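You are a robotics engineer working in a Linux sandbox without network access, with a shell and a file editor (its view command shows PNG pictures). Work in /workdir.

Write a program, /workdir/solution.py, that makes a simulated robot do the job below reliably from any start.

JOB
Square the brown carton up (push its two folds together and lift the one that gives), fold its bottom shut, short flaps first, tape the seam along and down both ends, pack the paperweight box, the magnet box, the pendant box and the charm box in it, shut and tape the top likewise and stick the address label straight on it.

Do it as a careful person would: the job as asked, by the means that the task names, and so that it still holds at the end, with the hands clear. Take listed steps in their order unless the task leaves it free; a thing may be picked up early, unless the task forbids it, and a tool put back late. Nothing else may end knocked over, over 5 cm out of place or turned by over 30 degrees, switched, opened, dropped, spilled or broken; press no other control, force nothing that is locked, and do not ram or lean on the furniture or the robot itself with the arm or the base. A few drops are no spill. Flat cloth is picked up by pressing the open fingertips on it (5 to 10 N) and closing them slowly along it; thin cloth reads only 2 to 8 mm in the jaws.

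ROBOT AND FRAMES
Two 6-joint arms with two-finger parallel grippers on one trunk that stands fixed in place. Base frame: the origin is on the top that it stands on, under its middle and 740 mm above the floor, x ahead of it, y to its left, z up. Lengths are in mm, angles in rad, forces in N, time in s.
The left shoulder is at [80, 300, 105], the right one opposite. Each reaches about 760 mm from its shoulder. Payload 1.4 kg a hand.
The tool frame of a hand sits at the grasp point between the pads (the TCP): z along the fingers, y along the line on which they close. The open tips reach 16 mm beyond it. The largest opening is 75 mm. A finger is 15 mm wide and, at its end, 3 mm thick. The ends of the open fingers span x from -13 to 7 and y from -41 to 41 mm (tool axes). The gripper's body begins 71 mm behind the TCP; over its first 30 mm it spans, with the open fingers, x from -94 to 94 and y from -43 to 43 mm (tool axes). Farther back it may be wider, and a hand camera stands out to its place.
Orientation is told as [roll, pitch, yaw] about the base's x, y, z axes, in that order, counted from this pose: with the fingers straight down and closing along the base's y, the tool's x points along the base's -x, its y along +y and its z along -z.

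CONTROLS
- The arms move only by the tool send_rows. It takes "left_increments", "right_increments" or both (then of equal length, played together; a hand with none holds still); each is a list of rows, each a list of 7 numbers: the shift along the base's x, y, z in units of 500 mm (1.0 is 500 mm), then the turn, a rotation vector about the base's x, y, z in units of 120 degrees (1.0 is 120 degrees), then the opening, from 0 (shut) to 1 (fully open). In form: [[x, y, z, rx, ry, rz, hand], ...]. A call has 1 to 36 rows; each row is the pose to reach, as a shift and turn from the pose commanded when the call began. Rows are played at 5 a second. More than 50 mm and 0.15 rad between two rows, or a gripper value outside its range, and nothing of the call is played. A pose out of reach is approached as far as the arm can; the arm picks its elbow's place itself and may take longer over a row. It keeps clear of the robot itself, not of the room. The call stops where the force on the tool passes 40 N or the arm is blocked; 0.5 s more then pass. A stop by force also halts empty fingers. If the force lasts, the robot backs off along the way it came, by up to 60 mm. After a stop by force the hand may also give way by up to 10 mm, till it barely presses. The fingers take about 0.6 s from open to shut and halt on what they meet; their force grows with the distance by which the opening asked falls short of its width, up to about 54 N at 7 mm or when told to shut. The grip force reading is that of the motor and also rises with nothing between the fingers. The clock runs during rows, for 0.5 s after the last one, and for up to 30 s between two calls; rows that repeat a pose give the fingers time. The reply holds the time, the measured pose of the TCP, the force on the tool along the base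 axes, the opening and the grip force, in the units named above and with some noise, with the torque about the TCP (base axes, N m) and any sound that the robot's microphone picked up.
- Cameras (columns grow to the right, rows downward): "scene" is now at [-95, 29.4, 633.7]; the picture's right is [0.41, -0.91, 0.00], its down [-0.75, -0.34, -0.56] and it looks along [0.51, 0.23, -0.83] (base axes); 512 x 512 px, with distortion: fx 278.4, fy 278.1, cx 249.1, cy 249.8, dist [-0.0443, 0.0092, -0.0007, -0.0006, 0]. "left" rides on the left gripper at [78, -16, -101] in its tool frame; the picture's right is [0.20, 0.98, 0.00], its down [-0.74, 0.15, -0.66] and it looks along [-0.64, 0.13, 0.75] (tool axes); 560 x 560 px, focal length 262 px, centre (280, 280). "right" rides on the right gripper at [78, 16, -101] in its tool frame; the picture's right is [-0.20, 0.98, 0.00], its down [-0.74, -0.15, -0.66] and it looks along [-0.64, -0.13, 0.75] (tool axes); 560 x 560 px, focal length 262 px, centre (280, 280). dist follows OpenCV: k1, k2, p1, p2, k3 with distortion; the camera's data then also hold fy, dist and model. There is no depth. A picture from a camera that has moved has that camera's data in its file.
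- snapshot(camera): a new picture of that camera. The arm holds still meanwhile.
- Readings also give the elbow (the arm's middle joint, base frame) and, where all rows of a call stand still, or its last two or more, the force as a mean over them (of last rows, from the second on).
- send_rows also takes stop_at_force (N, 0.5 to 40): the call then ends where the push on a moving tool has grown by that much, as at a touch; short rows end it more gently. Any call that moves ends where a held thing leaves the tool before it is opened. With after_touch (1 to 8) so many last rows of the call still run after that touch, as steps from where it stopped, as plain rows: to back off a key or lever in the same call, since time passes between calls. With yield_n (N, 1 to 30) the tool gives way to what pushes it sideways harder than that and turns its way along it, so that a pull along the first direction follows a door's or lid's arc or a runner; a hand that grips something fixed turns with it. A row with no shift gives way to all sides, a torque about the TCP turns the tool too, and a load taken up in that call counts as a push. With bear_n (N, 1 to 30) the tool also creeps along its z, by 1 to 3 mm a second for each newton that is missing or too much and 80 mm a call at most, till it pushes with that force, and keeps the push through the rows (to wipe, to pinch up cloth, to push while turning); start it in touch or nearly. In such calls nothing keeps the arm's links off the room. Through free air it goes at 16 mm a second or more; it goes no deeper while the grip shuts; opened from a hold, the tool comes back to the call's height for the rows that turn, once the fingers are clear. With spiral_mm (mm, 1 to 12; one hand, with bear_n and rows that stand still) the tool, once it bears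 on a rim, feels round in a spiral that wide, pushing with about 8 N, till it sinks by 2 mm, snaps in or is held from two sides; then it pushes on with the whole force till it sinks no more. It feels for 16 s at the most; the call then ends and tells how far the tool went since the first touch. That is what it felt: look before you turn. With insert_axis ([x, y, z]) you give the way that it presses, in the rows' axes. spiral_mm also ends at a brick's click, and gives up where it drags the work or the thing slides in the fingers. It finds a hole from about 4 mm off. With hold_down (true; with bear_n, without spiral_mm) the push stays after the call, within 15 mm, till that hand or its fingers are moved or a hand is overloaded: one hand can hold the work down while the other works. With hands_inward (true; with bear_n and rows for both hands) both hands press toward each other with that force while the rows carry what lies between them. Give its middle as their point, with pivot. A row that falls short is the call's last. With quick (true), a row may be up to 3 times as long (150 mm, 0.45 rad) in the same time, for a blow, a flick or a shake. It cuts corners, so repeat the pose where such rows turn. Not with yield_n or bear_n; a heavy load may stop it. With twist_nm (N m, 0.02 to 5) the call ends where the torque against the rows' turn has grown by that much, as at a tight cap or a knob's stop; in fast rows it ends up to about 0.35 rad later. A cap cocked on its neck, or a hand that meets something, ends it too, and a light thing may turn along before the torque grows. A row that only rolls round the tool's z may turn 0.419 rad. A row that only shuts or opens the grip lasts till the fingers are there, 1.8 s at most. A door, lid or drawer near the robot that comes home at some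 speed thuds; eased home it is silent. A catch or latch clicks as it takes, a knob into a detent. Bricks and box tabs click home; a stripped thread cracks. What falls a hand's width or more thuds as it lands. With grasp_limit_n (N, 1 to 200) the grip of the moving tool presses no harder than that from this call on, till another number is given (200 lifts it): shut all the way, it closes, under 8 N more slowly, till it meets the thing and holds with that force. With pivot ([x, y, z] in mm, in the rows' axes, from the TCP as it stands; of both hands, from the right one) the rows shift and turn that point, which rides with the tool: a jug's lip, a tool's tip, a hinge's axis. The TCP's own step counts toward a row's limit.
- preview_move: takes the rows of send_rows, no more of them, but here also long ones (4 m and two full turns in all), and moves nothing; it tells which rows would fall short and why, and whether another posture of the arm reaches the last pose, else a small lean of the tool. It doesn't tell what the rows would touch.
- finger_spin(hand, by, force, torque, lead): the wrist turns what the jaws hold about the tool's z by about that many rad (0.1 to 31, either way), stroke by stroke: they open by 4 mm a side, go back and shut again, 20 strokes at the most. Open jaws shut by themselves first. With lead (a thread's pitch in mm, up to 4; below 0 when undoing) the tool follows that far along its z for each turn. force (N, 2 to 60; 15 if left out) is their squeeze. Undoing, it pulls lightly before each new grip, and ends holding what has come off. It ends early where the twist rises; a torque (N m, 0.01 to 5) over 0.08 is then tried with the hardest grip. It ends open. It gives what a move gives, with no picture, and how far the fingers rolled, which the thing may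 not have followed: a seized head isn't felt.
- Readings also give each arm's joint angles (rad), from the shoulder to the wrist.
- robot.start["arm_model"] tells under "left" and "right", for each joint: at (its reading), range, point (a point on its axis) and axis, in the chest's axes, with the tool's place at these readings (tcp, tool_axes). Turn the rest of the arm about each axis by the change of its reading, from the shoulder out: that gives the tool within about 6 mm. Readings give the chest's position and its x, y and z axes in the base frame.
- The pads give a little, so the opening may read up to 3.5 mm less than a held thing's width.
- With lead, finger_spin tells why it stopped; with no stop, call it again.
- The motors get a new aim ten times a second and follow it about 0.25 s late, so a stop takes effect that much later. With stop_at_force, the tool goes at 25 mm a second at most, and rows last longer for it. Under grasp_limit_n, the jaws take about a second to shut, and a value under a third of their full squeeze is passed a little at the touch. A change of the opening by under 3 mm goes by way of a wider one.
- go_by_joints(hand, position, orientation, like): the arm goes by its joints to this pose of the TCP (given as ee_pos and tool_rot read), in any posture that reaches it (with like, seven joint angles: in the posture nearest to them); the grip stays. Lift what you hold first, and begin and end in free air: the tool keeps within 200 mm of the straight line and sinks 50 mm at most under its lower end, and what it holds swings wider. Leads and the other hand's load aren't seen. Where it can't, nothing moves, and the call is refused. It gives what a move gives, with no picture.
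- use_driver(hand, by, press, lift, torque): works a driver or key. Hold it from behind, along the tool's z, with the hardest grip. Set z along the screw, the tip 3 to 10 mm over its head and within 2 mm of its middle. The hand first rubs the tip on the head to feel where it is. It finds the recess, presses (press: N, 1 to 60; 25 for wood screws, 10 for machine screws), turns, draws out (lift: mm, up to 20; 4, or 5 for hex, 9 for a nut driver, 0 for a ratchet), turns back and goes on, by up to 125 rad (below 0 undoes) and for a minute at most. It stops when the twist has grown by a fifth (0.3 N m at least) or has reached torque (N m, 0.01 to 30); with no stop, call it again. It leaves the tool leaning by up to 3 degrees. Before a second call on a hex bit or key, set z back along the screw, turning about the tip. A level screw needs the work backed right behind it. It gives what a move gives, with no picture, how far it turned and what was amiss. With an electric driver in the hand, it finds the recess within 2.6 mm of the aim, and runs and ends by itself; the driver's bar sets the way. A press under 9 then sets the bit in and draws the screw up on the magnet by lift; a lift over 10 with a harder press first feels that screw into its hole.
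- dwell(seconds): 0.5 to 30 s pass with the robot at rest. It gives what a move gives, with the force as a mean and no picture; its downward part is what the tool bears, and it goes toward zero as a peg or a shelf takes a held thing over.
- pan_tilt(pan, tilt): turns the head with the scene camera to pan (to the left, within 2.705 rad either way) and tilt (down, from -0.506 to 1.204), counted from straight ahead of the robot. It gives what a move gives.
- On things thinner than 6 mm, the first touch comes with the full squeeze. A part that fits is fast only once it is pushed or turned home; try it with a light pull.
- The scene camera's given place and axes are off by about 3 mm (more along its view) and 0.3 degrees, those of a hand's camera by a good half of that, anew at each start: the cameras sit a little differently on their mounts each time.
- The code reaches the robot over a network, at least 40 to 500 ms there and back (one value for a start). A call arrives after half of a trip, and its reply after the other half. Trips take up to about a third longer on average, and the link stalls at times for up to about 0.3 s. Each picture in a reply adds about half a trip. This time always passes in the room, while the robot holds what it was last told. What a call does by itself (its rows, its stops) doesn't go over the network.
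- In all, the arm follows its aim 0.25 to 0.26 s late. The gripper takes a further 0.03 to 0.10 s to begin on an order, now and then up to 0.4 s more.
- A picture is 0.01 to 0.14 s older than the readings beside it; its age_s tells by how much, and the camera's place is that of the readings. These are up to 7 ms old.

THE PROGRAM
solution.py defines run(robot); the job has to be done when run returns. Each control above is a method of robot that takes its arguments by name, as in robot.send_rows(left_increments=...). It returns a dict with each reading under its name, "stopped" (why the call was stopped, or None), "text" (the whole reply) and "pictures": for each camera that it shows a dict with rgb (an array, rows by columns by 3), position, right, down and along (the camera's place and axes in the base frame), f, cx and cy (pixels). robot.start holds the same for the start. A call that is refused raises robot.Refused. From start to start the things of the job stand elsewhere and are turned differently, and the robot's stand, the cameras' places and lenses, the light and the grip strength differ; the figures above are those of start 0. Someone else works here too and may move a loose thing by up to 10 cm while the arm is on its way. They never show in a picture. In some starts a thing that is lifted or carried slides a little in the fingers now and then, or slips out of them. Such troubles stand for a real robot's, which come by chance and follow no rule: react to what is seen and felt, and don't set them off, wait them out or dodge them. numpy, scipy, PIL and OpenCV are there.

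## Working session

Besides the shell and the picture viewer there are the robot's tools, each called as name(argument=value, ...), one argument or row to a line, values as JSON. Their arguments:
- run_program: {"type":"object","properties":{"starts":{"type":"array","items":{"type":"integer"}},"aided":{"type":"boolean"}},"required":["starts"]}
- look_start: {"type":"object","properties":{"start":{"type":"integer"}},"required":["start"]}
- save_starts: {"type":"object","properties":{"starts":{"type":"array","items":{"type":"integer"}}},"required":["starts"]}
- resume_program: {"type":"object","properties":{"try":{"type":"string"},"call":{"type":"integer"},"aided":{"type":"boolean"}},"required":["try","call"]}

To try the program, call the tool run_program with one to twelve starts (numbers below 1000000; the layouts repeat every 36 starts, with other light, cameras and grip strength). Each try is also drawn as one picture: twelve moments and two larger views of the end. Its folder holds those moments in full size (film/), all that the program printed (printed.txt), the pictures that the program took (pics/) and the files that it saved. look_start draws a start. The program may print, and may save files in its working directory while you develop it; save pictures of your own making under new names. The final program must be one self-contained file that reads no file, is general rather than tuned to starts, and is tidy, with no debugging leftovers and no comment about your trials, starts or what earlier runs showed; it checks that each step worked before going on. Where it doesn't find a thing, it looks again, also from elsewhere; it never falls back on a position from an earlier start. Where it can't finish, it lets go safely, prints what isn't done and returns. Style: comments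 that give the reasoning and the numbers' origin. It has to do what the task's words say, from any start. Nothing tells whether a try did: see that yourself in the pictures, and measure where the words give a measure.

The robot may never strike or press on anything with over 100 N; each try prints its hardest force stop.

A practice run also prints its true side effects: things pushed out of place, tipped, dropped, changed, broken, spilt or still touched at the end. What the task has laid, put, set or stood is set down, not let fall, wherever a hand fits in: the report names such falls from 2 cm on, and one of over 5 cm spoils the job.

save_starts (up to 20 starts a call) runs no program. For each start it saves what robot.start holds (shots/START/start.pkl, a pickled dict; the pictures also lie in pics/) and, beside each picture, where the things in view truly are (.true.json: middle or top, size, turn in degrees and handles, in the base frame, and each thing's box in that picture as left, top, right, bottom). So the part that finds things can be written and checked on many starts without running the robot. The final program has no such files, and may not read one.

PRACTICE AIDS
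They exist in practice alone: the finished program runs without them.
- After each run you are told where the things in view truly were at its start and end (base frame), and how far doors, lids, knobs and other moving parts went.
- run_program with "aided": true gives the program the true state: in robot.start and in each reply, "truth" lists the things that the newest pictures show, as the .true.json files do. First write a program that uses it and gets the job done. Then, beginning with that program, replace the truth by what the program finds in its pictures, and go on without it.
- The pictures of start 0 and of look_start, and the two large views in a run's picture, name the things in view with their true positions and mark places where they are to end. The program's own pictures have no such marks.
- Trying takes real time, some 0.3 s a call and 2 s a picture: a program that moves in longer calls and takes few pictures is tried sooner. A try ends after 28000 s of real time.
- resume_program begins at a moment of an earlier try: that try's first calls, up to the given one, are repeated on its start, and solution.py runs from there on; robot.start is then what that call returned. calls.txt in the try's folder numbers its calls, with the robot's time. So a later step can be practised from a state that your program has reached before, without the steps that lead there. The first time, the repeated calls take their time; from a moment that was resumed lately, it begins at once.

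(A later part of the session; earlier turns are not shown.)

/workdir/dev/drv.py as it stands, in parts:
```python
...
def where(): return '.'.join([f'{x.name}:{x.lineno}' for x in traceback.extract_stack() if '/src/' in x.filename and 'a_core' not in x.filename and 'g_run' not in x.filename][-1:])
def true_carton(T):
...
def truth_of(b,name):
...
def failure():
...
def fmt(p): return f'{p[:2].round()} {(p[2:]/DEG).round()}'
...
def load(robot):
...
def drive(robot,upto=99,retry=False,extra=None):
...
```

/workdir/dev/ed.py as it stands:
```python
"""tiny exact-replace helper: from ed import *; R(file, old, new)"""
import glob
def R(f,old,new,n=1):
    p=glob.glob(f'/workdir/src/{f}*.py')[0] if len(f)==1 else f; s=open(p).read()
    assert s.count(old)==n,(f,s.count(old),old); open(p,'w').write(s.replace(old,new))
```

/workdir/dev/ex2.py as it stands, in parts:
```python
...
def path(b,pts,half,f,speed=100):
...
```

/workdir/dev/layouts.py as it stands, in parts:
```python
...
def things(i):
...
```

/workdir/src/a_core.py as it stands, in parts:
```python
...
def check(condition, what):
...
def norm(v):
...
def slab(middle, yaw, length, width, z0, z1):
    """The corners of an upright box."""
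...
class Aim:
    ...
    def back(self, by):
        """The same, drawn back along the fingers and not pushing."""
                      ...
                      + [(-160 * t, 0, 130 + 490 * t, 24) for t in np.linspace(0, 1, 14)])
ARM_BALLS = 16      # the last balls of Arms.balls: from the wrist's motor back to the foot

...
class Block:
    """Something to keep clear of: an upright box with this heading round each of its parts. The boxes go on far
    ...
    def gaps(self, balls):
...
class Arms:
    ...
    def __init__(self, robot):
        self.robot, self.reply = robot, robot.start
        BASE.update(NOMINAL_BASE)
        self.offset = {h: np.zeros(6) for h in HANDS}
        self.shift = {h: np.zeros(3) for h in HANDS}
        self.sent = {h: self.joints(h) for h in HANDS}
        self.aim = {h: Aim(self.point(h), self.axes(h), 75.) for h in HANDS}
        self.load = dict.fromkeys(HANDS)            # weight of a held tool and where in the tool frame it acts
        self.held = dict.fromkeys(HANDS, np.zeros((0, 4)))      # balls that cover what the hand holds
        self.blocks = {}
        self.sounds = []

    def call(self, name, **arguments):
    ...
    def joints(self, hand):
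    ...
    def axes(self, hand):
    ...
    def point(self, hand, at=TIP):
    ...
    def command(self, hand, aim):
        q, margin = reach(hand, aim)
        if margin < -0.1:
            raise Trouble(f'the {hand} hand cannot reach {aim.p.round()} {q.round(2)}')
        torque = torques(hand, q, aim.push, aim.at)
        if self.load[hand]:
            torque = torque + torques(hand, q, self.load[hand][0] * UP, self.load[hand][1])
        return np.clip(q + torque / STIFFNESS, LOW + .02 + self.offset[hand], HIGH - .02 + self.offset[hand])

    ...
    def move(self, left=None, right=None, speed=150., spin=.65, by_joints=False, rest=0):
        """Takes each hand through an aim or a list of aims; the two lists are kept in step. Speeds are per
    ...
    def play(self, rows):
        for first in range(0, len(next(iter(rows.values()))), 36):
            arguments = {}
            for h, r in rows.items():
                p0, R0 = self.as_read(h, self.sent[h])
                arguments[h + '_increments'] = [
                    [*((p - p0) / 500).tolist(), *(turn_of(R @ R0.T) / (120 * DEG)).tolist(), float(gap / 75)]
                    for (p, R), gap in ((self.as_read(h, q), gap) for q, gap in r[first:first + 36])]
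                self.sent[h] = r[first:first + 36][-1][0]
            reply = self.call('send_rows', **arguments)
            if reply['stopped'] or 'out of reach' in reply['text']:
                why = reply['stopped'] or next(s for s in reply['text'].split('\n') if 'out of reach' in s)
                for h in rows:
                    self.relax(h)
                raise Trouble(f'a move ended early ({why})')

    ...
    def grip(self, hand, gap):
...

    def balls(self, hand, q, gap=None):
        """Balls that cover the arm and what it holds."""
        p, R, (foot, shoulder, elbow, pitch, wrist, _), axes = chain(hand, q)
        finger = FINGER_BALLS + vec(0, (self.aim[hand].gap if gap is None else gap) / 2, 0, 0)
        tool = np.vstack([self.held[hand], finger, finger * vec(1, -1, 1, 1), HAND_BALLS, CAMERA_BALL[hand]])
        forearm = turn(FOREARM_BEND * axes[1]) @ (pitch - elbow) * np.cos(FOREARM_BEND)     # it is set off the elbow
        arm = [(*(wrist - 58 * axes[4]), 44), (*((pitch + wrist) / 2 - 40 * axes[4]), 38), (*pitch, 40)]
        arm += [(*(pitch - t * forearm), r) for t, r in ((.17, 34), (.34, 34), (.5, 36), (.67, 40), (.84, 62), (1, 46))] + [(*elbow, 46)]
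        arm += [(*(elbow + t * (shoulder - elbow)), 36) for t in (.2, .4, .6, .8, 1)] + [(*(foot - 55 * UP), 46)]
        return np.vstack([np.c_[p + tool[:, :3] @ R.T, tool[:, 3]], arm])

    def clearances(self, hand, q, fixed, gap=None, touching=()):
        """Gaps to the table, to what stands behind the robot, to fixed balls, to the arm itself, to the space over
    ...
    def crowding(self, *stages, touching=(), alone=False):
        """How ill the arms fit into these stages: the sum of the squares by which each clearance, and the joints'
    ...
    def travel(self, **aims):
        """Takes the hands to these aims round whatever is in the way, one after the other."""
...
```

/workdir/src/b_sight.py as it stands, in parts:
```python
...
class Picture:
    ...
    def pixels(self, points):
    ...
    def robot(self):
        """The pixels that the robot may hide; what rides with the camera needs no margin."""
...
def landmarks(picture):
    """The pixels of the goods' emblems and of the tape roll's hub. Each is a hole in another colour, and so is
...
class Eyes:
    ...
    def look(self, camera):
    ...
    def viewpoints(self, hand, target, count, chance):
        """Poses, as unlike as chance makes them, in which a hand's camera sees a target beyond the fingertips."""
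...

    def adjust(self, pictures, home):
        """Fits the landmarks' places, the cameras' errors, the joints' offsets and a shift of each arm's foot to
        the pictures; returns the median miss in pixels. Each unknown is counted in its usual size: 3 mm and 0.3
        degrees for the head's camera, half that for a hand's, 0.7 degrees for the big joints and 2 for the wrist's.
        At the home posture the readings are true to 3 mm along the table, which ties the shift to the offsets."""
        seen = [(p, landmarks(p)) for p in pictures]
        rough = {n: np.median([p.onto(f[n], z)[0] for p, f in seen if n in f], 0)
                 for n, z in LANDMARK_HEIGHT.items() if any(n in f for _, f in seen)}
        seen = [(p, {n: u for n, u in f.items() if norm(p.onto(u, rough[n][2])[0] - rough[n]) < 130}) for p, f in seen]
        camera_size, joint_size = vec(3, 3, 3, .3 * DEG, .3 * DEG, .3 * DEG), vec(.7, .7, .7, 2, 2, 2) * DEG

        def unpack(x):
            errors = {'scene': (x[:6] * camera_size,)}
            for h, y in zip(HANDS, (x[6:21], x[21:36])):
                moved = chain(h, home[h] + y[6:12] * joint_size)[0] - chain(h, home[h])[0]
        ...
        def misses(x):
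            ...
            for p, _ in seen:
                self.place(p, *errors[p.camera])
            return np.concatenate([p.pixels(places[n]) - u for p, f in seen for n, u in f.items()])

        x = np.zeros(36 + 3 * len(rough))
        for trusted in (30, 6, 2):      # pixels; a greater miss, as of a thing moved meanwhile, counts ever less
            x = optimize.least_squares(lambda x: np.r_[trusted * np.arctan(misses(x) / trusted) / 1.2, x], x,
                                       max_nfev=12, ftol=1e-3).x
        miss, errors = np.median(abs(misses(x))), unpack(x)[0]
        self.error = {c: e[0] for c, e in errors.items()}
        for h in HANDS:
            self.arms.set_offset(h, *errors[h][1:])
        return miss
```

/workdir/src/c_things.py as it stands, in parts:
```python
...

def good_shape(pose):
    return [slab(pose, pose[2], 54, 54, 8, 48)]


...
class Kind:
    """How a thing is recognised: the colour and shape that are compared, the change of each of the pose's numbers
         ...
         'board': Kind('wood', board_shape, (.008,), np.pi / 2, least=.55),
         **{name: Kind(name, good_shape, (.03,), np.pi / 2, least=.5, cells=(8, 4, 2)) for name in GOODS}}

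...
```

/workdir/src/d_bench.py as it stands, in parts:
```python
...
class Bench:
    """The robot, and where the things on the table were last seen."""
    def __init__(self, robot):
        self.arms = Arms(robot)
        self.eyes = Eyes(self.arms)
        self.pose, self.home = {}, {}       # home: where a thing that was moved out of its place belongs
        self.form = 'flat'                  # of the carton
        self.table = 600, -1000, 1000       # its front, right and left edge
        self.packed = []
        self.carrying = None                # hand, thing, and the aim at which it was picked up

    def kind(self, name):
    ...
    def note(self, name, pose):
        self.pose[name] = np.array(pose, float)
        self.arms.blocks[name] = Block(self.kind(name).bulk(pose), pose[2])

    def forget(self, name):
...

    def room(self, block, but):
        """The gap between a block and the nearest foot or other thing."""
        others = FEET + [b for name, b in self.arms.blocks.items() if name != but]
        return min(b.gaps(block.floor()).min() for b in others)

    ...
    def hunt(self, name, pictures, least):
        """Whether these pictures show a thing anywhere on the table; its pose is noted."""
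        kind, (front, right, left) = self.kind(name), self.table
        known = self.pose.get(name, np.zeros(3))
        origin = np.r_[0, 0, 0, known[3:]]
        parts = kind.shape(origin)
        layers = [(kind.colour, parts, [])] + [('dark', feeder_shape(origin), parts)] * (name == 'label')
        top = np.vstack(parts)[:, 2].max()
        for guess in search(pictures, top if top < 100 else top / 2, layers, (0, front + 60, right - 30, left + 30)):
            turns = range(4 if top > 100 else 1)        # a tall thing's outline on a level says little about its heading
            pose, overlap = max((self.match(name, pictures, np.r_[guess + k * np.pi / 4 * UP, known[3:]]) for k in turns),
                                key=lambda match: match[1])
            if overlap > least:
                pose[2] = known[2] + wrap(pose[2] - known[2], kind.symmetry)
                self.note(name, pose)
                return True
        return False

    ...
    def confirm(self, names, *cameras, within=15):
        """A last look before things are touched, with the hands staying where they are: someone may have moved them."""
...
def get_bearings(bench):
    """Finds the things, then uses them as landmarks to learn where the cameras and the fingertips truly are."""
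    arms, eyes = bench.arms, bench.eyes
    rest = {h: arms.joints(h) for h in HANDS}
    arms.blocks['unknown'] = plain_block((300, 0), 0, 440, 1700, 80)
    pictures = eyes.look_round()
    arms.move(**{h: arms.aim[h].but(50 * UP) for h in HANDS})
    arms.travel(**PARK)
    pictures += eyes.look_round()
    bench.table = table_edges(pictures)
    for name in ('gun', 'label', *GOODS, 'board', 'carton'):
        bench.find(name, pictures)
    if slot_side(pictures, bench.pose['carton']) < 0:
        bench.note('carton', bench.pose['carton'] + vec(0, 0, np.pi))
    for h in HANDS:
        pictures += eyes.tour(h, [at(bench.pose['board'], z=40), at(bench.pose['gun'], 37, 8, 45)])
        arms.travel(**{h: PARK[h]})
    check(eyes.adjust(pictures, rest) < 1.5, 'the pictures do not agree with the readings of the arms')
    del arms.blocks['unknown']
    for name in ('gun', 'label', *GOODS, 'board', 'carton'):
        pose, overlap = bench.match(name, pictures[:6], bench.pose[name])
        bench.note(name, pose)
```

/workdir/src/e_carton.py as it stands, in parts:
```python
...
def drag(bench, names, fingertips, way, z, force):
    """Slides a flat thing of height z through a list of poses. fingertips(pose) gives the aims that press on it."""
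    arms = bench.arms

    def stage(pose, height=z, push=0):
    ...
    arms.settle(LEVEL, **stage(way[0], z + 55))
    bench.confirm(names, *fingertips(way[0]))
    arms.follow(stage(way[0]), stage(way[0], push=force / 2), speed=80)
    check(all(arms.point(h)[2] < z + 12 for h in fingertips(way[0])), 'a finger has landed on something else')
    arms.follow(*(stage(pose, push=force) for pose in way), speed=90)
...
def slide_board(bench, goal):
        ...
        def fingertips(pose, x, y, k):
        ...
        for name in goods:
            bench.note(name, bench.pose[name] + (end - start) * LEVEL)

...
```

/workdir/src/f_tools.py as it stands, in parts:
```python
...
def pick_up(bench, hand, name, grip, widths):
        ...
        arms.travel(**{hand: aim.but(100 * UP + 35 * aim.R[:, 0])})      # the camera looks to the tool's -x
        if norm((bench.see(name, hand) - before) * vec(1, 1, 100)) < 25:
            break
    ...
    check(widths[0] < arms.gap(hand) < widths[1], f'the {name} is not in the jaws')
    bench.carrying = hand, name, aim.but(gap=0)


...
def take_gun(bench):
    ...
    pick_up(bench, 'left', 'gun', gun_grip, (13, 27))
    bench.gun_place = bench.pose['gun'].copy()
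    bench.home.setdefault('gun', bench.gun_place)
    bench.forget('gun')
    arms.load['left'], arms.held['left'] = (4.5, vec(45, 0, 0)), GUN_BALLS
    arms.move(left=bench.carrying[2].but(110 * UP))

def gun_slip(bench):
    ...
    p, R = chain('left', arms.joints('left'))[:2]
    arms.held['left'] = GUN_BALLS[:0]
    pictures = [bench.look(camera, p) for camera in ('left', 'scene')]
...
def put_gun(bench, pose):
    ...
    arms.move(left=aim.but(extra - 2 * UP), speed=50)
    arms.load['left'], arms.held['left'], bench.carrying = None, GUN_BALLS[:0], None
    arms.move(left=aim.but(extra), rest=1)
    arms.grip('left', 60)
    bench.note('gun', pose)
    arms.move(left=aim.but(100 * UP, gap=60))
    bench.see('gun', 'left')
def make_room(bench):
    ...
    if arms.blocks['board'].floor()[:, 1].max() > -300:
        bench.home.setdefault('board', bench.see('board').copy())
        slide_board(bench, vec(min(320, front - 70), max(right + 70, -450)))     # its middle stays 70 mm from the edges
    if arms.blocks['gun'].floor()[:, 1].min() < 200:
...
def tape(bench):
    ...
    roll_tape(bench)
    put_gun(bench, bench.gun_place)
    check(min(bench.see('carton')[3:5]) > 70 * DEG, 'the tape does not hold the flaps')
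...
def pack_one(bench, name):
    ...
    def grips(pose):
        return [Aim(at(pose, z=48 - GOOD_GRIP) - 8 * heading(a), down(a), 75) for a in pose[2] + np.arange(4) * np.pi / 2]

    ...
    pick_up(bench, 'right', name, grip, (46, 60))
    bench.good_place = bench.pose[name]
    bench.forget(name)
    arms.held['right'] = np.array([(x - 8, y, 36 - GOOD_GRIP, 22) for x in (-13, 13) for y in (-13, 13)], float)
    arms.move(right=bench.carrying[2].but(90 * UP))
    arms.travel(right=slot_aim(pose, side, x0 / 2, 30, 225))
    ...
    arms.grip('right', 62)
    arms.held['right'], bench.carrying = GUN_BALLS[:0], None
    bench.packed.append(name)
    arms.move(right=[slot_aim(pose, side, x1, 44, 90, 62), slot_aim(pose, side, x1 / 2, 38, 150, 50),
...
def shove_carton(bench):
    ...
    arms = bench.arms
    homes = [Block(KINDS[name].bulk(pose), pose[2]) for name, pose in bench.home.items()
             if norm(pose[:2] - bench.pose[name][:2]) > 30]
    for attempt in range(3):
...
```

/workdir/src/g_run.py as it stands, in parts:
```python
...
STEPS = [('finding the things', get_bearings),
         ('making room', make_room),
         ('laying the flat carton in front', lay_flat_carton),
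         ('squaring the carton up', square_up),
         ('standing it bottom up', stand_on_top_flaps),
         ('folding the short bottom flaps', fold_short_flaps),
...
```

```bash
cd /workdir && python3 - <<'E'
import sys; sys.path.insert(0,'dev')
from ed import *
R('a',"cannot reach {aim.p.round()} {q.round(2)}')","cannot reach {aim.p.round()}')")
R('a',"""                self.sent[h] = r[first:first + 36][-1][0]
            reply = self.call('send_rows', **arguments)
""","""            reply = self.call('send_rows', **arguments)
            self.sent.update({h: r[first:first + 36][-1][0] for h, r in rows.items()})
""")
R('a',"""        self.sent = {h: self.joints(h) for h in HANDS}
""","""        self.home = {h: self.joints(h) for h in HANDS}
        self.sent = dict(self.home)
""")
R('a',"""    def balls(self, hand, q, gap=None):
""","""    def withdraw(self, hand):
        \"\"\"Backs a hand out of what it is in or on: along its fingers or, where that is out of reach, straight up.\"\"\"
        for _ in range(5):
            if self.clearances(hand, self.sent[hand], MAST_BALLS)[5:].min(initial=99) > 20:
                return
            ways = self.aim[hand].back(35).but(12 * UP), self.aim[hand].but(35 * UP)
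            self.move(**{hand: min(ways, key=lambda aim: self.crowding({hand: aim}, touching=self.blocks) // 1500)}, speed=80)

    def balls(self, hand, q, gap=None):
""")
# adjust: adopt only if it agrees
R('b',"def adjust(self, pictures, home):","def adjust(self, pictures):")
R('b',"the pictures; returns the median miss in pixels. Each unknown is counted in its usual size: 3 mm and 0.3\n        degrees for the head's camera, half that for a hand's, 0.7 degrees for the big joints and 2 for the wrist's.",
      "the pictures. Each unknown is counted in its usual size: 3 mm and 0.3 degrees for the head's camera, half\n        that for a hand's, 0.7 degrees for the big joints and 2 for the wrist's.")
R('b',"        seen = [(p, landmarks(p)) for p in pictures]\n","        seen, home = [(p, landmarks(p)) for p in pictures], self.arms.home\n")
R('b',"""        miss, errors = np.median(abs(misses(x))), unpack(x)[0]
""","""        check(np.median(abs(misses(x))) < 1.5, 'the pictures do not agree with the readings of the arms')
        errors = unpack(x)[0]
""")
R('b',"        return miss\n","")
R('d',"    rest = {h: arms.joints(h) for h in HANDS}\n","")
R('d',"    check(eyes.adjust(pictures, rest) < 1.5, 'the pictures do not agree with the readings of the arms')\n","    eyes.adjust(pictures)\n")
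# goods: base height
R('c',"""def good_shape(pose):
    return [slab(pose, pose[2], 54, 54, 8, 48)]""","""def good_shape(pose):
    \"\"\"One of the goods; then the height of what it stands on.\"\"\"
    return [slab(pose, pose[2], 54, 54, pose[3], pose[3] + 40)]""")
R('c',"Kind(name, good_shape, (.03,),","Kind(name, good_shape, (.03, 0),")
R('d',"""        self.pose[name] = np.array(pose, float)
""","""        if name in GOODS:       # they start on the board, but may be moved or fall off it
            off = 'board' in self.pose and self.arms.blocks['board'].gaps(vec([*pose[:2], 0, 0]))[0] > 0
            pose = np.r_[pose[:3], 0 if off else 8]
        self.pose[name] = np.array(pose, float)
""")
R('d',"        known = self.pose.get(name, np.zeros(3))\n","        known = self.pose.get(name, vec(0, 0, 0, 8)[:len(kind.steps)])\n")
R('d',"""        self.carrying = None                # hand, thing, and the aim at which it was picked up
""","""        self.carrying = None                # the hand, the thing, the pose that it had, and the aim of the grip
""")
R('e',"bench.note(name, bench.pose[name] + (end - start) * LEVEL)","bench.note(name, bench.pose[name][:3] + (end - start) * LEVEL)")
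R('e',"""    bench.confirm(names, *fingertips(way[0]))
""","""    bench.confirm(names, *fingertips(way[0]))
    bench.home.setdefault(names[0], way[0])
""")
R('f',"        bench.home.setdefault('board', bench.see('board').copy())\n","")
R('f',"(bench.see(name, hand) - before) * vec(1, 1, 100)","(bench.see(name, hand) - before)[:3] * vec(1, 1, 100)")
R('f',"""    bench.carrying = hand, name, aim.but(gap=0)
""","""    bench.carrying = hand, name, bench.pose[name], aim.but(gap=0)
    bench.forget(name)
""")
R('f',"""    bench.gun_place = bench.pose['gun'].copy()
    bench.home.setdefault('gun', bench.gun_place)
    bench.forget('gun')
""","""    bench.home.setdefault('gun', bench.carrying[2])
""")
R('f',"arms.move(left=bench.carrying[2].but(110 * UP))","arms.move(left=bench.carrying[3].but(110 * UP))")
R('f',"put_gun(bench, bench.gun_place)","put_gun(bench, bench.carrying[2])")
R('f',"""    bench.good_place = bench.pose[name]
    bench.forget(name)
""","")
R('f',"arms.move(right=bench.carrying[2].but(90 * UP))","arms.move(right=bench.carrying[3].but(90 * UP))")
R('f',"at(pose, z=48 - GOOD_GRIP)","at(pose, z=pose[3] + 40 - GOOD_GRIP)")
R('f',"""    homes = [Block(KINDS[name].bulk(pose), pose[2]) for name, pose in bench.home.items()
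             if norm(pose[:2] - bench.pose[name][:2]) > 30]""","""    homes = [Block(KINDS[name].bulk(pose), pose[2]) for name, pose in bench.home.items()
             if name != 'carton' and norm(pose[:2] - bench.pose[name][:2]) > 30]""")
open('src/g_run.py','a').write('''

def set_down(bench):
    """Lays what is carried back where it was taken from."""
    arms, (hand, name, pose, aim) = bench.arms, bench.carrying
    if arms.gap(hand) < 10:         # it has slipped out, and is looked for from there
        arms.drop(hand)
        bench.carrying = None
        bench.note(name, pose)
    elif name == 'gun':
        put_gun(bench, pose)
    else:
        arms.travel(**{hand: aim.but(90 * UP)})
        arms.move(**{hand: aim}, speed=70)
        arms.grip(hand, 75)
        arms.drop(hand)
        bench.carrying = None
        bench.note(name, pose)
        arms.move(**{hand: aim.but(90 * UP, gap=75)})


def clear_hands(bench):
    """Ends all pressing, takes the hands out of the work and empties them, without letting anything fall."""
    arms = bench.arms
    for h in HANDS:
        holds = bench.carrying and bench.carrying[0] == h
        arms.move(**{h: Aim(arms.point(h), arms.axes(h), 0 if holds else min(arms.gap(h) + 12, 75))}, rest=2)
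    for h in HANDS:
        arms.withdraw(h)
    if bench.carrying:
        set_down(bench)
    arms.travel(**PARK)


def work(bench, steps):
    """Does the steps in their order. One that fails is begun again from empty hands and a new look at all things."""
    for done, (name, step) in enumerate(steps):
        for attempt in range(5):
            try:
                if attempt:
                    clear_hands(bench)
                    for thing in list(bench.pose):
                        bench.see(thing)
                step(bench)
                break
            except (Trouble, bench.arms.robot.Refused) as trouble:
                print(f'While {name}: {trouble}.')
        else:
            try:
                clear_hands(bench)
            except (Trouble, bench.arms.robot.Refused) as trouble:
                print(f'While letting go: {trouble}.')
            print('Not done:', '; '.join(name for name, _ in steps[done:]) + '.')
            return


def run(robot):
    work(Bench(robot), STEPS)
''')
R('a',"""    def withdraw(self, hand):""","""    def drop(self, hand):
        \"\"\"Notes that a hand holds nothing any more.\"\"\"
        self.load[hand], self.held[hand] = None, np.zeros((0, 4))

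    def withdraw(self, hand):""")
R('f',"""    arms.load['left'], arms.held['left'], bench.carrying = None, GUN_BALLS[:0], None
""","""    bench.release()
""")
R('f',"""    arms.grip('left', 60)
    bench.note('gun', pose)
""","""    arms.grip('left', 60)
    bench.note('gun', pose)
""")
R('f',"""    arms.held['right'], bench.carrying = GUN_BALLS[:0], None
""","""    bench.release()
""")
R('a',"""    def drop(self, hand):
        \"\"\"Notes that a hand holds nothing any more.\"\"\"
        self.load[hand], self.held[hand] = None, np.zeros((0, 4))

""","")
R('d',"""    def room(self, block, but):""","""    def release(self):
        \"\"\"Notes that nothing is carried any more.\"\"\"
        hand, self.carrying = self.carrying[0], None
        self.arms.load[hand], self.arms.held[hand] = None, NO_BALLS

    def room(self, block, but):""")
R('a',"dict.fromkeys(HANDS, np.zeros((0, 4)))      # balls","dict.fromkeys(HANDS, NO_BALLS)      # balls")
R('a',"ARM_BALLS = 16 ","NO_BALLS = np.zeros((0, 4))\nARM_BALLS = 16 ")
R('f',"GUN_BALLS[:0]","NO_BALLS",2)
R('g',"""        arms.drop(hand)
        bench.carrying = None
""","""        bench.release()
""",2)
E
grep -n "carrying\|held\[" src/*.py | cut -c1-170
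```

```text
src/a_core.py:363:        tool = np.vstack([self.held[hand], finger, finger * vec(1, -1, 1, 1), HAND_BALLS, CAMERA_BALL[hand]])
src/d_bench.py:19:        self.carrying = None                # the hand, the thing, the pose that it had, and the aim of the grip
src/d_bench.py:37:        hand, self.carrying = self.carrying[0], None
src/d_bench.py:38:        self.arms.load[hand], self.arms.held[hand] = None, NO_BALLS
src/d_bench.py:85:                if self.carrying and self.carrying[0] == h:
src/f_tools.py:24:    bench.carrying = hand, name, bench.pose[name], aim.but(gap=0)
src/f_tools.py:46:    bench.home.setdefault('gun', bench.carrying[2])
src/f_tools.py:47:    arms.load['left'], arms.held['left'] = (4.5, vec(45, 0, 0)), GUN_BALLS
src/f_tools.py:48:    arms.move(left=bench.carrying[3].but(110 * UP))
src/f_tools.py:55:    arms.held['left'] = NO_BALLS
src/f_tools.py:57:    arms.held['left'] = GUN_BALLS
src/f_tools.py:200:    put_gun(bench, bench.carrying[2])
src/f_tools.py:236:    arms.held['right'] = np.array([(x - 8, y, 36 - GOOD_GRIP, 22) for x in (-13, 13) for y in (-13, 13)], float)
src/f_tools.py:237:    arms.move(right=bench.carrying[3].but(90 * UP))
src/f_tools.py:292:    arms.held['left'] = np.array([(30, 0, 36, 40), (60, 0, 36, 50)], float)
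src/f_tools.py:296:    arms.held['left'] = NO_BALLS
src/g_run.py:24:    arms, (hand, name, pose, aim) = bench.arms, bench.carrying
src/g_run.py:43:        holds = bench.carrying and bench.carrying[0] == h
src/g_run.py:47:    if bench.carrying:
```

```bash
cd /workdir && python3 - <<'E'
import sys; sys.path.insert(0,'dev')
from ed import *
R('dev/drv.py',"""        if not any(x.name=='tour' for x in traceback.extract_stack()): print(f'{s.robot.n} {s.reply["time"]:.0f}s',where(),*out)
""","""        if not any(x.name=='tour' for x in traceback.extract_stack()): print(f'{s.robot.n} {s.reply["time"]:.0f}s',where(),*out)
        if LABEL_LOOKS and where().startswith('stick_label') and (s.aim['left'].gap<20) and s.aim['left'].p[2]>120 and s.aim['left'].p[1]<380:
            key=where()
            if key not in done:
                done.add(key); b=BENCH[0]; b.look('scene',s.aim['left'].p); b.eyes.look('left'); print('   LABEL',s.robot.n,truth_of(b,'label'),s.robot.fresh.get('address label',{}).get('foot_top_z'))
""")
R('dev/drv.py',"def instrument():\n","""LABEL_LOOKS=True; BENCH=[]; done=set()
def inspect_far(b):
    top,a,e,n=b.box(); target=top+103*e-25*UP; rng=np.random.default_rng(3)
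    V=[((v[1].p-target)@e/norm(v[1].p-target),h,v[1]) for h in HANDS for v in b.eyes.viewpoints(h,target,40,rng)]
    c,h,aim=max(V,key=lambda v:v[0])
    try:
        b.arms.travel(**{h:aim}); b.eyes.look(h); print('   FARLOOK',b.arms.robot.n,h,round(c,2)); b.arms.travel(**PARK); b.look('scene',top); print('   NEARLOOK',b.arms.robot.n)
    except Trouble as t: print('   FARLOOK failed',t)
def instrument():
""")
R('dev/drv.py',"    try:\n        if extra","    BENCH.append(b)\n    try:\n        if extra")
R('dev/drv.py',"""                    except Exception: print('FAILED',failure()); raise
""","""                    except Exception: print('FAILED',failure()); raise
                    if i==0:
                        for k,p in b.pose.items(): b.arms.robot.fresh=b.arms.robot.T; print('  ',k,fmt(p),'|',truth_of(b,k))
                    if f is tape: inspect_far(b)
                    if f is stick_label: b.look('scene',b.box()[0]); print('   LABELEND',b.arms.robot.n,truth_of(b,'label'),'|',true_carton(b.arms.robot.fresh))
""")
R('dev/drv.py',"def fmt(p): return f'{p[:2].round()} {(p[2:]/DEG).round()}'","def fmt(p): return f'{p[:2].round()} {(p[2:]/DEG).round() if len(p)!=4 or p[3]<4 else (p[2]/DEG).round()}'")
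E
cat > solution.py <<'E'
import sys; sys.path.insert(0,'/workdir/dev')
from drv import *
def run(robot): drive(robot,retry=True)
E
time (python3 dev/plan.py 0 1 2 3 10 13 | grep -v ^tumble)
```

```text
0 [5] fold_short_flaps.l.fixed=-0 fold_short_flaps.r.fixed=5 [7] roll_tape.r.fixed=5 [9] pack_one.r.limit=4 [10] fold_short_flaps.r.fixed=-9 [12] roll_tape.r.fixed=5 [13] stick_label.r.fixed=-8
1 [5] fold_short_flaps.l.fixed=-2 fold_short_flaps.r.fixed=8 [7] roll_tape.r.fixed=5 [9] pack_one.r.limit=4 [10] fold_short_flaps.r.fixed=-9 [12] roll_tape.r.fixed=5 [13] stick_label.r.fixed=-8
2 [5] fold_short_flaps.l.fixed=-2 fold_short_flaps.r.fixed=8 [7] roll_tape.r.fixed=5 [9] pack_one.r.limit=4 [10] fold_short_flaps.r.fixed=-9 [12] roll_tape.r.fixed=5 [13] stick_label.r.fixed=-8
3 [4] tumble.l.label=4 [5] fold_short_flaps.l.fixed=-2 fold_short_flaps.r.fixed=8 [7] roll_tape.r.fixed=5 [9] pack_one.r.limit=4 [10] fold_short_flaps.r.fixed=-9 [12] roll_tape.r.fixed=5 [13] stick_label.r.fixed=-8
10 [5] fold_short_flaps.l.fixed=-3 [7] roll_tape.r.fixed=5 [8] tumble.r.limit=6 [9] pack_one.r.limit=4 [10] fold_short_flaps.r.fixed=-8 [12] roll_tape.r.fixed=5 [13] stick_label.r.fixed=-8
13 [5] fold_short_flaps.l.fixed=-2 fold_short_flaps.r.fixed=8 [7] roll_tape.r.fixed=5 [9] pack_one.r.limit=4 [10] fold_short_flaps.r.fixed=-9 [12] roll_tape.r.fixed=5 [13] stick_label.r.fixed=-8
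real	1m28.586s
user	1m23.773s
sys	0m0.220s
```

run_program(
  starts=[0,1,2,3,4,8,10,16,19,28,32,34],
  aided=true,
)

```text
start 0: the program ran to its end; ended at 839 s after 503 calls; force stops 0; side effects: none; picture: runs/088_start0/film.png
truly, at the start (base frame, mm): paperweight box middle [282.0, -10.0, 28.0], turned -160.0 degrees; brown carton inside top [254.0, 231.0, 74.0], turned 99.0 degrees; magnet box middle [186.0, -39.0, 28.0], turned -168.0 degrees; pendant box middle [310.0, -106.0, 28.0], turned -165.0 degrees; charm box middle [214.0, -135.0, 28.0], turned -157.0 degrees; address label middle [318.0, 682.0, 75.0], turned 81.0 degrees; brown carton front bottom flap middle [295.0, 237.0, 2.0], turned to 0.0 degrees (shut 90.0, open 0.0); brown carton left bottom flap middle [296.0, 207.0, 8.0], turned to 0.0 degrees (shut 90.0, open 0.0); brown carton back bottom flap middle [274.0, 375.0, 11.0], turned to 0.0 degrees (shut 90.0, open 0.0); brown carton left wall middle [214.0, 194.0, 8.0], turned to 2.0 degrees (shut 90.0, open 0.0); brown carton back wall middle [189.0, 362.0, 11.0], turned to 178.0 degrees (shut 90.0, open 0.0); goods board middle [248.0, -72.0, 4.0], turned -163.0 degrees; brown carton left top flap middle [133.0, 182.0, 8.0], turned to 0.0 degrees (shut 90.0, open 0.0); brown carton front top flap middle [124.0, 211.0, 2.0], turned to 0.0 degrees (shut 90.0, open 0.0); brown carton back top flap middle [103.0, 349.0, 11.0], turned to 0.0 degrees (shut 90.0, open 0.0); red tape gun middle [175.0, 523.0, 29.0], turned 176.0 degrees
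truly, at the end (base frame, mm): brown carton middle [310.0, 102.0, 52.0], turned -169.0 degrees; address label middle [292.0, 168.0, 105.0], turned -76.0 degrees; brown carton back top flap middle [283.0, 207.0, 103.0], turned to 90.0 degrees (shut 90.0, open 0.0); brown carton back wall middle [277.0, 242.0, 52.0], turned to 92.8 degrees (shut 90.0, open 0.0); red tape gun middle [173.0, 527.0, 29.0], turned 176.0 degrees; brown carton right top flap middle [228.0, 161.0, 98.0], turned to 91.1 degrees (shut 90.0, open 0.0); brown carton front top flap middle [303.0, 138.0, 103.0], turned to 90.3 degrees (shut 90.0, open 0.0); label feeder middle [292.0, 687.0, 38.0], turned 81.0 degrees; brown carton right wall middle [193.0, 153.0, 52.0], turned to 87.2 degrees (shut 90.0, open 0.0); goods board middle [244.0, -75.0, 4.0], turned -163.0 degrees
truly, parts that move: brown carton front bottom flap turns from 90 (shut) to 0 (open) degrees: 0 at the start, 0 to 90.4 on the way, 90 at the end; brown carton left bottom flap turns from 90 (shut) to 0 (open) degrees: 0 at the start, 0 to 159.8 on the way, 89.7 at the end; brown carton back bottom flap turns from 90 (shut) to 0 (open) degrees: 0 at the start, -0.1 to 90.3 on the way, 90 at the end; brown carton left wall turns from 90 (shut) to 0 (open) degrees: 2 at the start, 2 to 135 on the way, 87.2 at the end; brown carton back wall turns from 90 (shut) to 0 (open) degrees: 178 at the start, 45 to 178 on the way, 92.8 at the end; brown carton left top flap turns from 90 (shut) to 0 (open) degrees: 0 at the start, -1.5 to 130.2 on the way, 90 at the end; brown carton front top flap turns from 90 (shut) to 0 (open) degrees: 0 at the start, -0.2 to 90.4 on the way, 90.3 at the end; brown carton back top flap turns from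 90 (shut) to 0 (open) degrees: 0 at the start, -0.1 to 90.3 on the way, 90 at the end

start 1: the program ran to its end; ended at 802 s after 516 calls; force stops 0; side effects: order pendant broken; picture: runs/088_start1/film.png
truly, at the start (base frame, mm): paperweight box middle [243.0, -108.0, 28.0], turned -104.0 degrees; brown carton inside top [307.0, 225.0, 74.0], turned 119.0 degrees; magnet box middle [214.0, -203.0, 28.0], turned -112.0 degrees; pendant box middle [339.0, -136.0, 28.0], turned -109.0 degrees; charm box middle [310.0, -232.0, 28.0], turned -101.0 degrees; address label middle [277.0, 712.0, 75.0], turned 128.0 degrees; brown carton front bottom flap middle [344.0, 245.0, 2.0], turned to 0.0 degrees (shut 90.0, open 0.0); brown carton left bottom flap middle [355.0, 217.0, 8.0], turned to 0.0 degrees (shut 90.0, open 0.0); brown carton back bottom flap middle [277.0, 368.0, 11.0], turned to 0.0 degrees (shut 90.0, open 0.0); brown carton left wall middle [283.0, 178.0, 8.0], turned to 2.0 degrees (shut 90.0, open 0.0); goods board middle [277.0, -170.0, 4.0], turned -107.0 degrees; brown carton back wall middle [201.0, 327.0, 11.0], turned to 178.0 degrees (shut 90.0, open 0.0); brown carton left top flap middle [210.0, 138.0, 8.0], turned to 0.0 degrees (shut 90.0, open 0.0); brown carton front top flap middle [192.0, 163.0, 2.0], turned to 0.0 degrees (shut 90.0, open 0.0); red tape gun middle [254.0, 518.0, 29.0], turned -178.0 degrees; brown carton back top flap middle [125.0, 285.0, 11.0], turned to 0.0 degrees (shut 90.0, open 0.0)
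truly, at the end (base frame, mm): brown carton middle [309.0, 24.0, 52.0], turned -170.0 degrees; address label middle [289.0, 95.0, 105.0], turned -78.0 degrees; red tape gun middle [251.0, 521.0, 29.0], turned -178.0 degrees; brown carton back wall middle [278.0, 165.0, 52.0], turned to 92.6 degrees (shut 90.0, open 0.0); brown carton back top flap middle [284.0, 130.0, 103.0], turned to 90.1 degrees (shut 90.0, open 0.0); goods board middle [282.0, -169.0, 4.0], turned -107.0 degrees; label feeder middle [256.0, 696.0, 38.0], turned 128.0 degrees; brown carton right top flap middle [228.0, 85.0, 99.0], turned to 90.6 degrees (shut 90.0, open 0.0); brown carton front top flap middle [303.0, 60.0, 103.0], turned to 90.3 degrees (shut 90.0, open 0.0); brown carton right wall middle [193.0, 77.0, 52.0], turned to 87.4 degrees (shut 90.0, open 0.0)
truly, parts that move: brown carton front bottom flap turns from 90 (shut) to 0 (open) degrees: 0 at the start, 0 to 90.4 on the way, 90.1 at the end; brown carton left bottom flap turns from 90 (shut) to 0 (open) degrees: 0 at the start, 0 to 159.6 on the way, 89.7 at the end; brown carton back bottom flap turns from 90 (shut) to 0 (open) degrees: 0 at the start, -0.5 to 90.3 on the way, 90 at the end; brown carton left wall turns from 90 (shut) to 0 (open) degrees: 2 at the start, 2 to 135 on the way, 87.4 at the end; brown carton back wall turns from 90 (shut) to 0 (open) degrees: 178 at the start, 45 to 178 on the way, 92.6 at the end; brown carton left top flap turns from 90 (shut) to 0 (open) degrees: 0 at the start, -1.5 to 132.9 on the way, 90 at the end; brown carton front top flap turns from 90 (shut) to 0 (open) degrees: 0 at the start, 0 to 90.4 on the way, 90.3 at the end; brown carton back top flap turns from 90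 (shut) to 0 (open) degrees: 0 at the start, -0.5 to 90.3 on the way, 90.1 at the end

start 2: the program ran to its end; ended at 562 s after 368 calls; force stops 0; side effects: order goods was pushed out of place; order carton left top is still touched; order carton right top is still touched; picture: runs/088_start2/film.png
truly, at the start (base frame, mm): paperweight box middle [362.0, -132.0, 28.0], turned 105.0 degrees; brown carton inside top [346.0, 175.0, 74.0], turned 94.0 degrees; magnet box middle [340.0, -35.0, 28.0], turned 97.0 degrees; pendant box middle [264.0, -154.0, 28.0], turned 100.0 degrees; charm box middle [242.0, -56.0, 28.0], turned 108.0 degrees; address label middle [319.0, 660.0, 75.0], turned 121.0 degrees; brown carton back bottom flap middle [378.0, 317.0, 11.0], turned to 0.0 degrees (shut 90.0, open 0.0); brown carton back wall middle [292.0, 312.0, 11.0], turned to 178.0 degrees (shut 90.0, open 0.0); brown carton front bottom flap middle [388.0, 178.0, 2.0], turned to 0.0 degrees (shut 90.0, open 0.0); brown carton left bottom flap middle [386.0, 147.0, 8.0], turned to 0.0 degrees (shut 90.0, open 0.0); brown carton left wall middle [303.0, 142.0, 8.0], turned to 2.0 degrees (shut 90.0, open 0.0); brown carton back top flap middle [206.0, 306.0, 11.0], turned to 0.0 degrees (shut 90.0, open 0.0); goods board middle [302.0, -94.0, 4.0], turned 102.0 degrees; brown carton front top flap middle [215.0, 166.0, 2.0], turned to 0.0 degrees (shut 90.0, open 0.0); brown carton left top flap middle [221.0, 136.0, 8.0], turned to 0.0 degrees (shut 90.0, open 0.0); red tape gun middle [224.0, 468.0, 29.0], turned -176.0 degrees
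truly, at the end (base frame, mm): brown carton middle [370.0, -36.0, 52.0], turned -111.0 degrees; paperweight box middle [288.0, 42.0, 27.0], turned 68.0 degrees; magnet box middle [268.0, -15.0, 26.0], turned 69.0 degrees; pendant box middle [357.0, 17.0, 27.0], turned -20.0 degrees; charm box middle [335.0, -39.0, 26.0], turned -111.0 degrees; address label middle [319.0, 660.0, 75.0], turned 121.0 degrees; brown carton left top flap middle [327.0, 48.0, 94.0], turned to 98.6 degrees (shut 90.0, open 0.0); brown carton right top flap middle [273.0, -87.0, 72.0], turned to 138.8 degrees (shut 90.0, open 0.0); brown carton right wall middle [265.0, -109.0, 52.0], turned to 87.2 degrees (shut 90.0, open 0.0); brown carton left wall middle [338.0, 81.0, 52.0], turned to 87.2 degrees (shut 90.0, open 0.0); brown carton front bottom flap middle [336.0, -24.0, 2.0], turned to 90.1 degrees (shut 90.0, open 0.0); brown carton front top flap middle [369.0, -36.0, 139.0], turned to 0.4 degrees (shut 90.0, open 0.0); brown carton back wall middle [233.0, 9.0, 52.0], turned to 92.8 degrees (shut 90.0, open 0.0); brown carton back top flap middle [234.0, 9.0, 139.0], turned to 0.4 degrees (shut 90.0, open 0.0); brown carton left bottom flap middle [327.0, 47.0, 6.0], turned to 89.8 degrees (shut 90.0, open 0.0); goods board middle [320.0, -338.0, 4.0], turned 105.0 degrees
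truly, parts that move: brown carton back bottom flap turns from 90 (shut) to 0 (open) degrees: 0 at the start, -0.4 to 90.3 on the way, 90 at the end; brown carton back wall turns from 90 (shut) to 0 (open) degrees: 178 at the start, 45 to 178 on the way, 92.8 at the end; brown carton front bottom flap turns from 90 (shut) to 0 (open) degrees: 0 at the start, 0 to 90.3 on the way, 90.1 at the end; brown carton left bottom flap turns from 90 (shut) to 0 (open) degrees: 0 at the start, 0 to 161.1 on the way, 89.8 at the end; brown carton left wall turns from 90 (shut) to 0 (open) degrees: 2 at the start, 2 to 135 on the way, 87.2 at the end; brown carton back top flap turns from 90 (shut) to 0 (open) degrees: 0 at the start, -0.2 to 2.3 on the way, 0.4 at the end; brown carton front top flap turns from 90 (shut) to 0 (open) degrees: 0 at the start, -0.3 to 1.8 on the way, 0.4 at the end; brown carton left top flap turns from 90 (shut) to 0 (open) degrees: 0 at the start, -1.5 to 129.6 on the way, 98.6 at the end

start 3: the program ran to its end; ended at 573 s after 440 calls; force stops 0; side effects: none; picture: runs/088_start3/film.png
truly, at the start (base frame, mm): paperweight box middle [311.0, -450.0, 28.0], turned -171.0 degrees; brown carton inside top [233.0, -157.0, 74.0], turned -169.0 degrees; magnet box middle [212.0, -461.0, 28.0], turned -179.0 degrees; pendant box middle [322.0, -550.0, 28.0], turned -176.0 degrees; charm box middle [223.0, -561.0, 28.0], turned -168.0 degrees; address label middle [239.0, 286.0, 75.0], turned 65.0 degrees; goods board middle [267.0, -506.0, 4.0], turned -174.0 degrees; label feeder middle [216.0, 297.0, 38.0], turned 65.0 degrees; red tape gun middle [227.0, 92.0, 29.0], turned -177.0 degrees; brown carton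 back top flap middle [119.0, -311.0, 11.0], turned to 0.0 degrees (shut 90.0, open 0.0); brown carton front top flap middle [257.0, -285.0, 2.0], turned to 0.0 degrees (shut 90.0, open 0.0); brown carton left top flap middle [286.0, -276.0, 8.0], turned to 0.0 degrees (shut 90.0, open 0.0); brown carton back wall middle [104.0, -226.0, 11.0], turned to 178.0 degrees (shut 90.0, open 0.0); brown carton left bottom flap middle [256.0, -114.0, 8.0], turned to 0.0 degrees (shut 90.0, open 0.0)
truly, at the end (base frame, mm): brown carton middle [393.0, -80.0, 122.0], turned 39.0 degrees; brown carton inside top [349.0, -24.0, 166.0], turned 39.0 degrees; address label middle [239.0, 286.0, 75.0], turned 65.0 degrees; red tape gun middle [313.0, 470.0, 29.0], turned -162.0 degrees; label feeder middle [216.0, 297.0, 38.0], turned 65.0 degrees; brown carton front bottom flap middle [376.0, -58.0, 194.0], turned to 52.7 degrees (shut 90.0, open 0.0); brown carton left bottom flap middle [300.0, -64.0, 169.0], turned to 88.7 degrees (shut 90.0, open 0.0); brown carton left wall middle [272.0, -85.0, 122.0], turned to 87.2 degrees (shut 90.0, open 0.0); brown carton back wall middle [309.0, 36.0, 122.0], turned to 92.8 degrees (shut 90.0, open 0.0); brown carton left top flap middle [272.0, -85.0, 39.0], turned to 1.2 degrees (shut 90.0, open 0.0); brown carton back bottom flap middle [327.0, 14.0, 194.0], turned to 52.8 degrees (shut 90.0, open 0.0); brown carton right bottom flap middle [402.0, 21.0, 168.0], turned to 91.0 degrees (shut 90.0, open 0.0); brown carton back top flap middle [309.0, 36.0, 35.0], turned to 0.7 degrees (shut 90.0, open 0.0)
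truly, parts that move: brown carton back top flap turns from 90 (shut) to 0 (open) degrees: 0 at the start, -0.2 to 3.5 on the way, 0.7 at the end; brown carton front top flap turns from 90 (shut) to 0 (open) degrees: 0 at the start, -0.1 to 2.6 on the way, 1.4 at the end; brown carton left top flap turns from 90 (shut) to 0 (open) degrees: 0 at the start, 0 to 6.2 on the way, 1.2 at the end; brown carton back wall turns from 90 (shut) to 0 (open) degrees: 178 at the start, 45 to 178 on the way, 92.8 at the end; brown carton left bottom flap turns from 90 (shut) to 0 (open) degrees: 0 at the start, 0 to 159.8 on the way, 88.7 at the end; brown carton left wall turns from 90 (shut) to 0 (open) degrees: 2 at the start, 2 to 135 on the way, 87.2 at the end; brown carton front bottom flap turns from 90 (shut) to 0 (open) degrees: 0 at the start, -0.1 to 90.3 on the way, 52.7 at the end; brown carton back bottom flap turns from 90 (shut) to 0 (open) degrees: 0 at the start, -0.6 to 90.3 on the way, 52.8 at the end

start 4: the program ran to its end; ended at 193 s after 171 calls; force stops 0; side effects: none; picture: runs/088_start4/film.png
truly, at the start (base frame, mm): paperweight box middle [161.0, -94.0, 28.0], turned -88.0 degrees; brown carton inside top [272.0, 210.0, 74.0], turned 90.0 degrees; magnet box middle [159.0, -194.0, 28.0], turned -96.0 degrees; pendant box middle [261.0, -96.0, 28.0], turned -93.0 degrees; charm box middle [259.0, -196.0, 28.0], turned -85.0 degrees; address label middle [258.0, 675.0, 75.0], turned 90.0 degrees; brown carton back bottom flap middle [313.0, 350.0, 11.0], turned to 0.0 degrees (shut 90.0, open 0.0); brown carton front bottom flap middle [313.0, 210.0, 2.0], turned to 0.0 degrees (shut 90.0, open 0.0); brown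 carton left bottom flap middle [309.0, 180.0, 8.0], turned to 0.0 degrees (shut 90.0, open 0.0); brown carton back wall middle [227.0, 350.0, 11.0], turned to 178.0 degrees (shut 90.0, open 0.0); brown carton left wall middle [227.0, 180.0, 8.0], turned to 2.0 degrees (shut 90.0, open 0.0); goods board middle [210.0, -145.0, 4.0], turned -91.0 degrees; brown carton back top flap middle [141.0, 350.0, 11.0], turned to 0.0 degrees (shut 90.0, open 0.0); brown carton front top flap middle [141.0, 210.0, 2.0], turned to 0.0 degrees (shut 90.0, open 0.0); brown carton left top flap middle [145.0, 180.0, 8.0], turned to 0.0 degrees (shut 90.0, open 0.0); red tape gun middle [192.0, 535.0, 29.0], turned 180.0 degrees
truly, at the end (base frame, mm): paperweight box middle [161.0, -94.0, 28.0], turned -88.0 degrees; brown carton inside top [272.0, 210.0, 74.0], turned 90.0 degrees; magnet box middle [159.0, -194.0, 28.0], turned -96.0 degrees; pendant box middle [261.0, -96.0, 28.0], turned -93.0 degrees; charm box middle [259.0, -196.0, 28.0], turned -85.0 degrees; address label middle [258.0, 675.0, 75.0], turned 90.0 degrees; brown carton back bottom flap middle [313.0, 350.0, 11.0], turned to 0.0 degrees (shut 90.0, open 0.0); brown carton back wall middle [227.0, 350.0, 11.0], turned to 178.0 degrees (shut 90.0, open 0.0); red tape gun middle [192.0, 535.0, 29.0], turned 180.0 degrees; brown carton back top flap middle [141.0, 350.0, 11.0], turned to 0.0 degrees (shut 90.0, open 0.0); brown carton front bottom flap middle [313.0, 210.0, 2.0], turned to 0.0 degrees (shut 90.0, open 0.0); brown carton left bottom flap middle [309.0, 180.0, 8.0], turned to 0.0 degrees (shut 90.0, open 0.0); label feeder middle [232.0, 675.0, 38.0], turned 90.0 degrees; brown carton left wall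 middle [227.0, 180.0, 8.0], turned to 2.0 degrees (shut 90.0, open 0.0); brown carton front top flap middle [141.0, 210.0, 2.0], turned to 0.0 degrees (shut 90.0, open 0.0); brown carton left top flap middle [145.0, 180.0, 8.0], turned to 0.0 degrees (shut 90.0, open 0.0)
truly, parts that move: brown carton back bottom flap turns from 90 (shut) to 0 (open) degrees: 0 at the start, 0 to 0 on the way, 0 at the end; brown carton front bottom flap turns from 90 (shut) to 0 (open) degrees: 0 at the start, 0 to 0 on the way, 0 at the end; brown carton left bottom flap turns from 90 (shut) to 0 (open) degrees: 0 at the start, 0 to 0 on the way, 0 at the end; brown carton back wall turns from 90 (shut) to 0 (open) degrees: 178 at the start, 178 to 178 on the way, 178 at the end; brown carton left wall turns from 90 (shut) to 0 (open) degrees: 2 at the start, 2 to 2 on the way, 2 at the end; brown carton back top flap turns from 90 (shut) to 0 (open) degrees: 0 at the start, 0 to 0 on the way, 0 at the end; brown carton front top flap turns from 90 (shut) to 0 (open) degrees: 0 at the start, 0 to 0 on the way, 0 at the end; brown carton left top flap turns from 90 (shut) to 0 (open) degrees: 0 at the start, 0 to 0 on the way, 0 at the end

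start 8: the program ran to its end; ended at 820 s after 510 calls; force stops 0; side effects: none; picture: runs/088_start8/film.png
truly, at the start (base frame, mm): paperweight box middle [284.0, -157.0, 28.0], turned 77.0 degrees; brown carton inside top [293.0, 163.0, 74.0], turned 99.0 degrees; magnet box middle [313.0, -61.0, 28.0], turned 69.0 degrees; pendant box middle [188.0, -129.0, 28.0], turned 72.0 degrees; charm box middle [217.0, -33.0, 28.0], turned 80.0 degrees; address label middle [308.0, 623.0, 75.0], turned 89.0 degrees; brown carton back bottom flap middle [313.0, 308.0, 11.0], turned to 0.0 degrees (shut 90.0, open 0.0); brown carton front bottom flap middle [335.0, 170.0, 2.0], turned to 0.0 degrees (shut 90.0, open 0.0); brown carton left bottom flap middle [335.0, 139.0, 8.0], turned to 0.0 degrees (shut 90.0, open 0.0); brown carton back wall middle [228.0, 295.0, 11.0], turned to 178.0 degrees (shut 90.0, open 0.0); brown carton left wall middle [254.0, 127.0, 8.0], turned to 2.0 degrees (shut 90.0, open 0.0); goods board middle [251.0, -95.0, 4.0], turned 74.0 degrees; brown carton back top flap middle [143.0, 282.0, 11.0], turned to 0.0 degrees (shut 90.0, open 0.0); red tape gun middle [200.0, 472.0, 29.0], turned 176.0 degrees; brown carton front top flap middle [164.0, 143.0, 2.0], turned to 0.0 degrees (shut 90.0, open 0.0); brown carton left top flap middle [173.0, 114.0, 8.0], turned to 0.0 degrees (shut 90.0, open 0.0)
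truly, at the end (base frame, mm): brown carton middle [311.0, 90.0, 52.0], turned -169.0 degrees; address label middle [290.0, 154.0, 105.0], turned -77.0 degrees; brown carton back top flap middle [284.0, 194.0, 103.0], turned to 90.0 degrees (shut 90.0, open 0.0); brown carton back wall middle [277.0, 229.0, 52.0], turned to 92.8 degrees (shut 90.0, open 0.0); red tape gun middle [193.0, 478.0, 29.0], turned 177.0 degrees; label feeder middle [282.0, 624.0, 38.0], turned 89.0 degrees; brown carton right top flap middle [229.0, 149.0, 99.0], turned to 91.0 degrees (shut 90.0, open 0.0); brown carton front top flap middle [304.0, 125.0, 103.0], turned to 90.3 degrees (shut 90.0, open 0.0); brown carton right wall middle [194.0, 140.0, 52.0], turned to 87.2 degrees (shut 90.0, open 0.0); goods board middle [253.0, -97.0, 4.0], turned 72.0 degrees
truly, parts that move: brown carton back bottom flap turns from 90 (shut) to 0 (open) degrees: 0 at the start, -1.4 to 90.4 on the way, 90 at the end; brown carton front bottom flap turns from 90 (shut) to 0 (open) degrees: 0 at the start, -0.6 to 90.4 on the way, 90 at the end; brown carton left bottom flap turns from 90 (shut) to 0 (open) degrees: 0 at the start, 0 to 159.4 on the way, 89.8 at the end; brown carton back wall turns from 90 (shut) to 0 (open) degrees: 178 at the start, 45 to 178 on the way, 92.8 at the end; brown carton left wall turns from 90 (shut) to 0 (open) degrees: 2 at the start, 2 to 135 on the way, 87.2 at the end; brown carton back top flap turns from 90 (shut) to 0 (open) degrees: 0 at the start, -1.4 to 90.3 on the way, 90 at the end; brown carton front top flap turns from 90 (shut) to 0 (open) degrees: 0 at the start, 0 to 90.4 on the way, 90.3 at the end; brown carton left top flap turns from 90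 (shut) to 0 (open) degrees: 0 at the start, -1.4 to 132.6 on the way, 90 at the end

start 10: the program ran to its end; ended at 673 s after 381 calls; force stops 0; side effects: order pendant broken; order carton left top is still touched; order carton right top is still touched; order carton back top is still touched; picture: runs/088_start10/film.png
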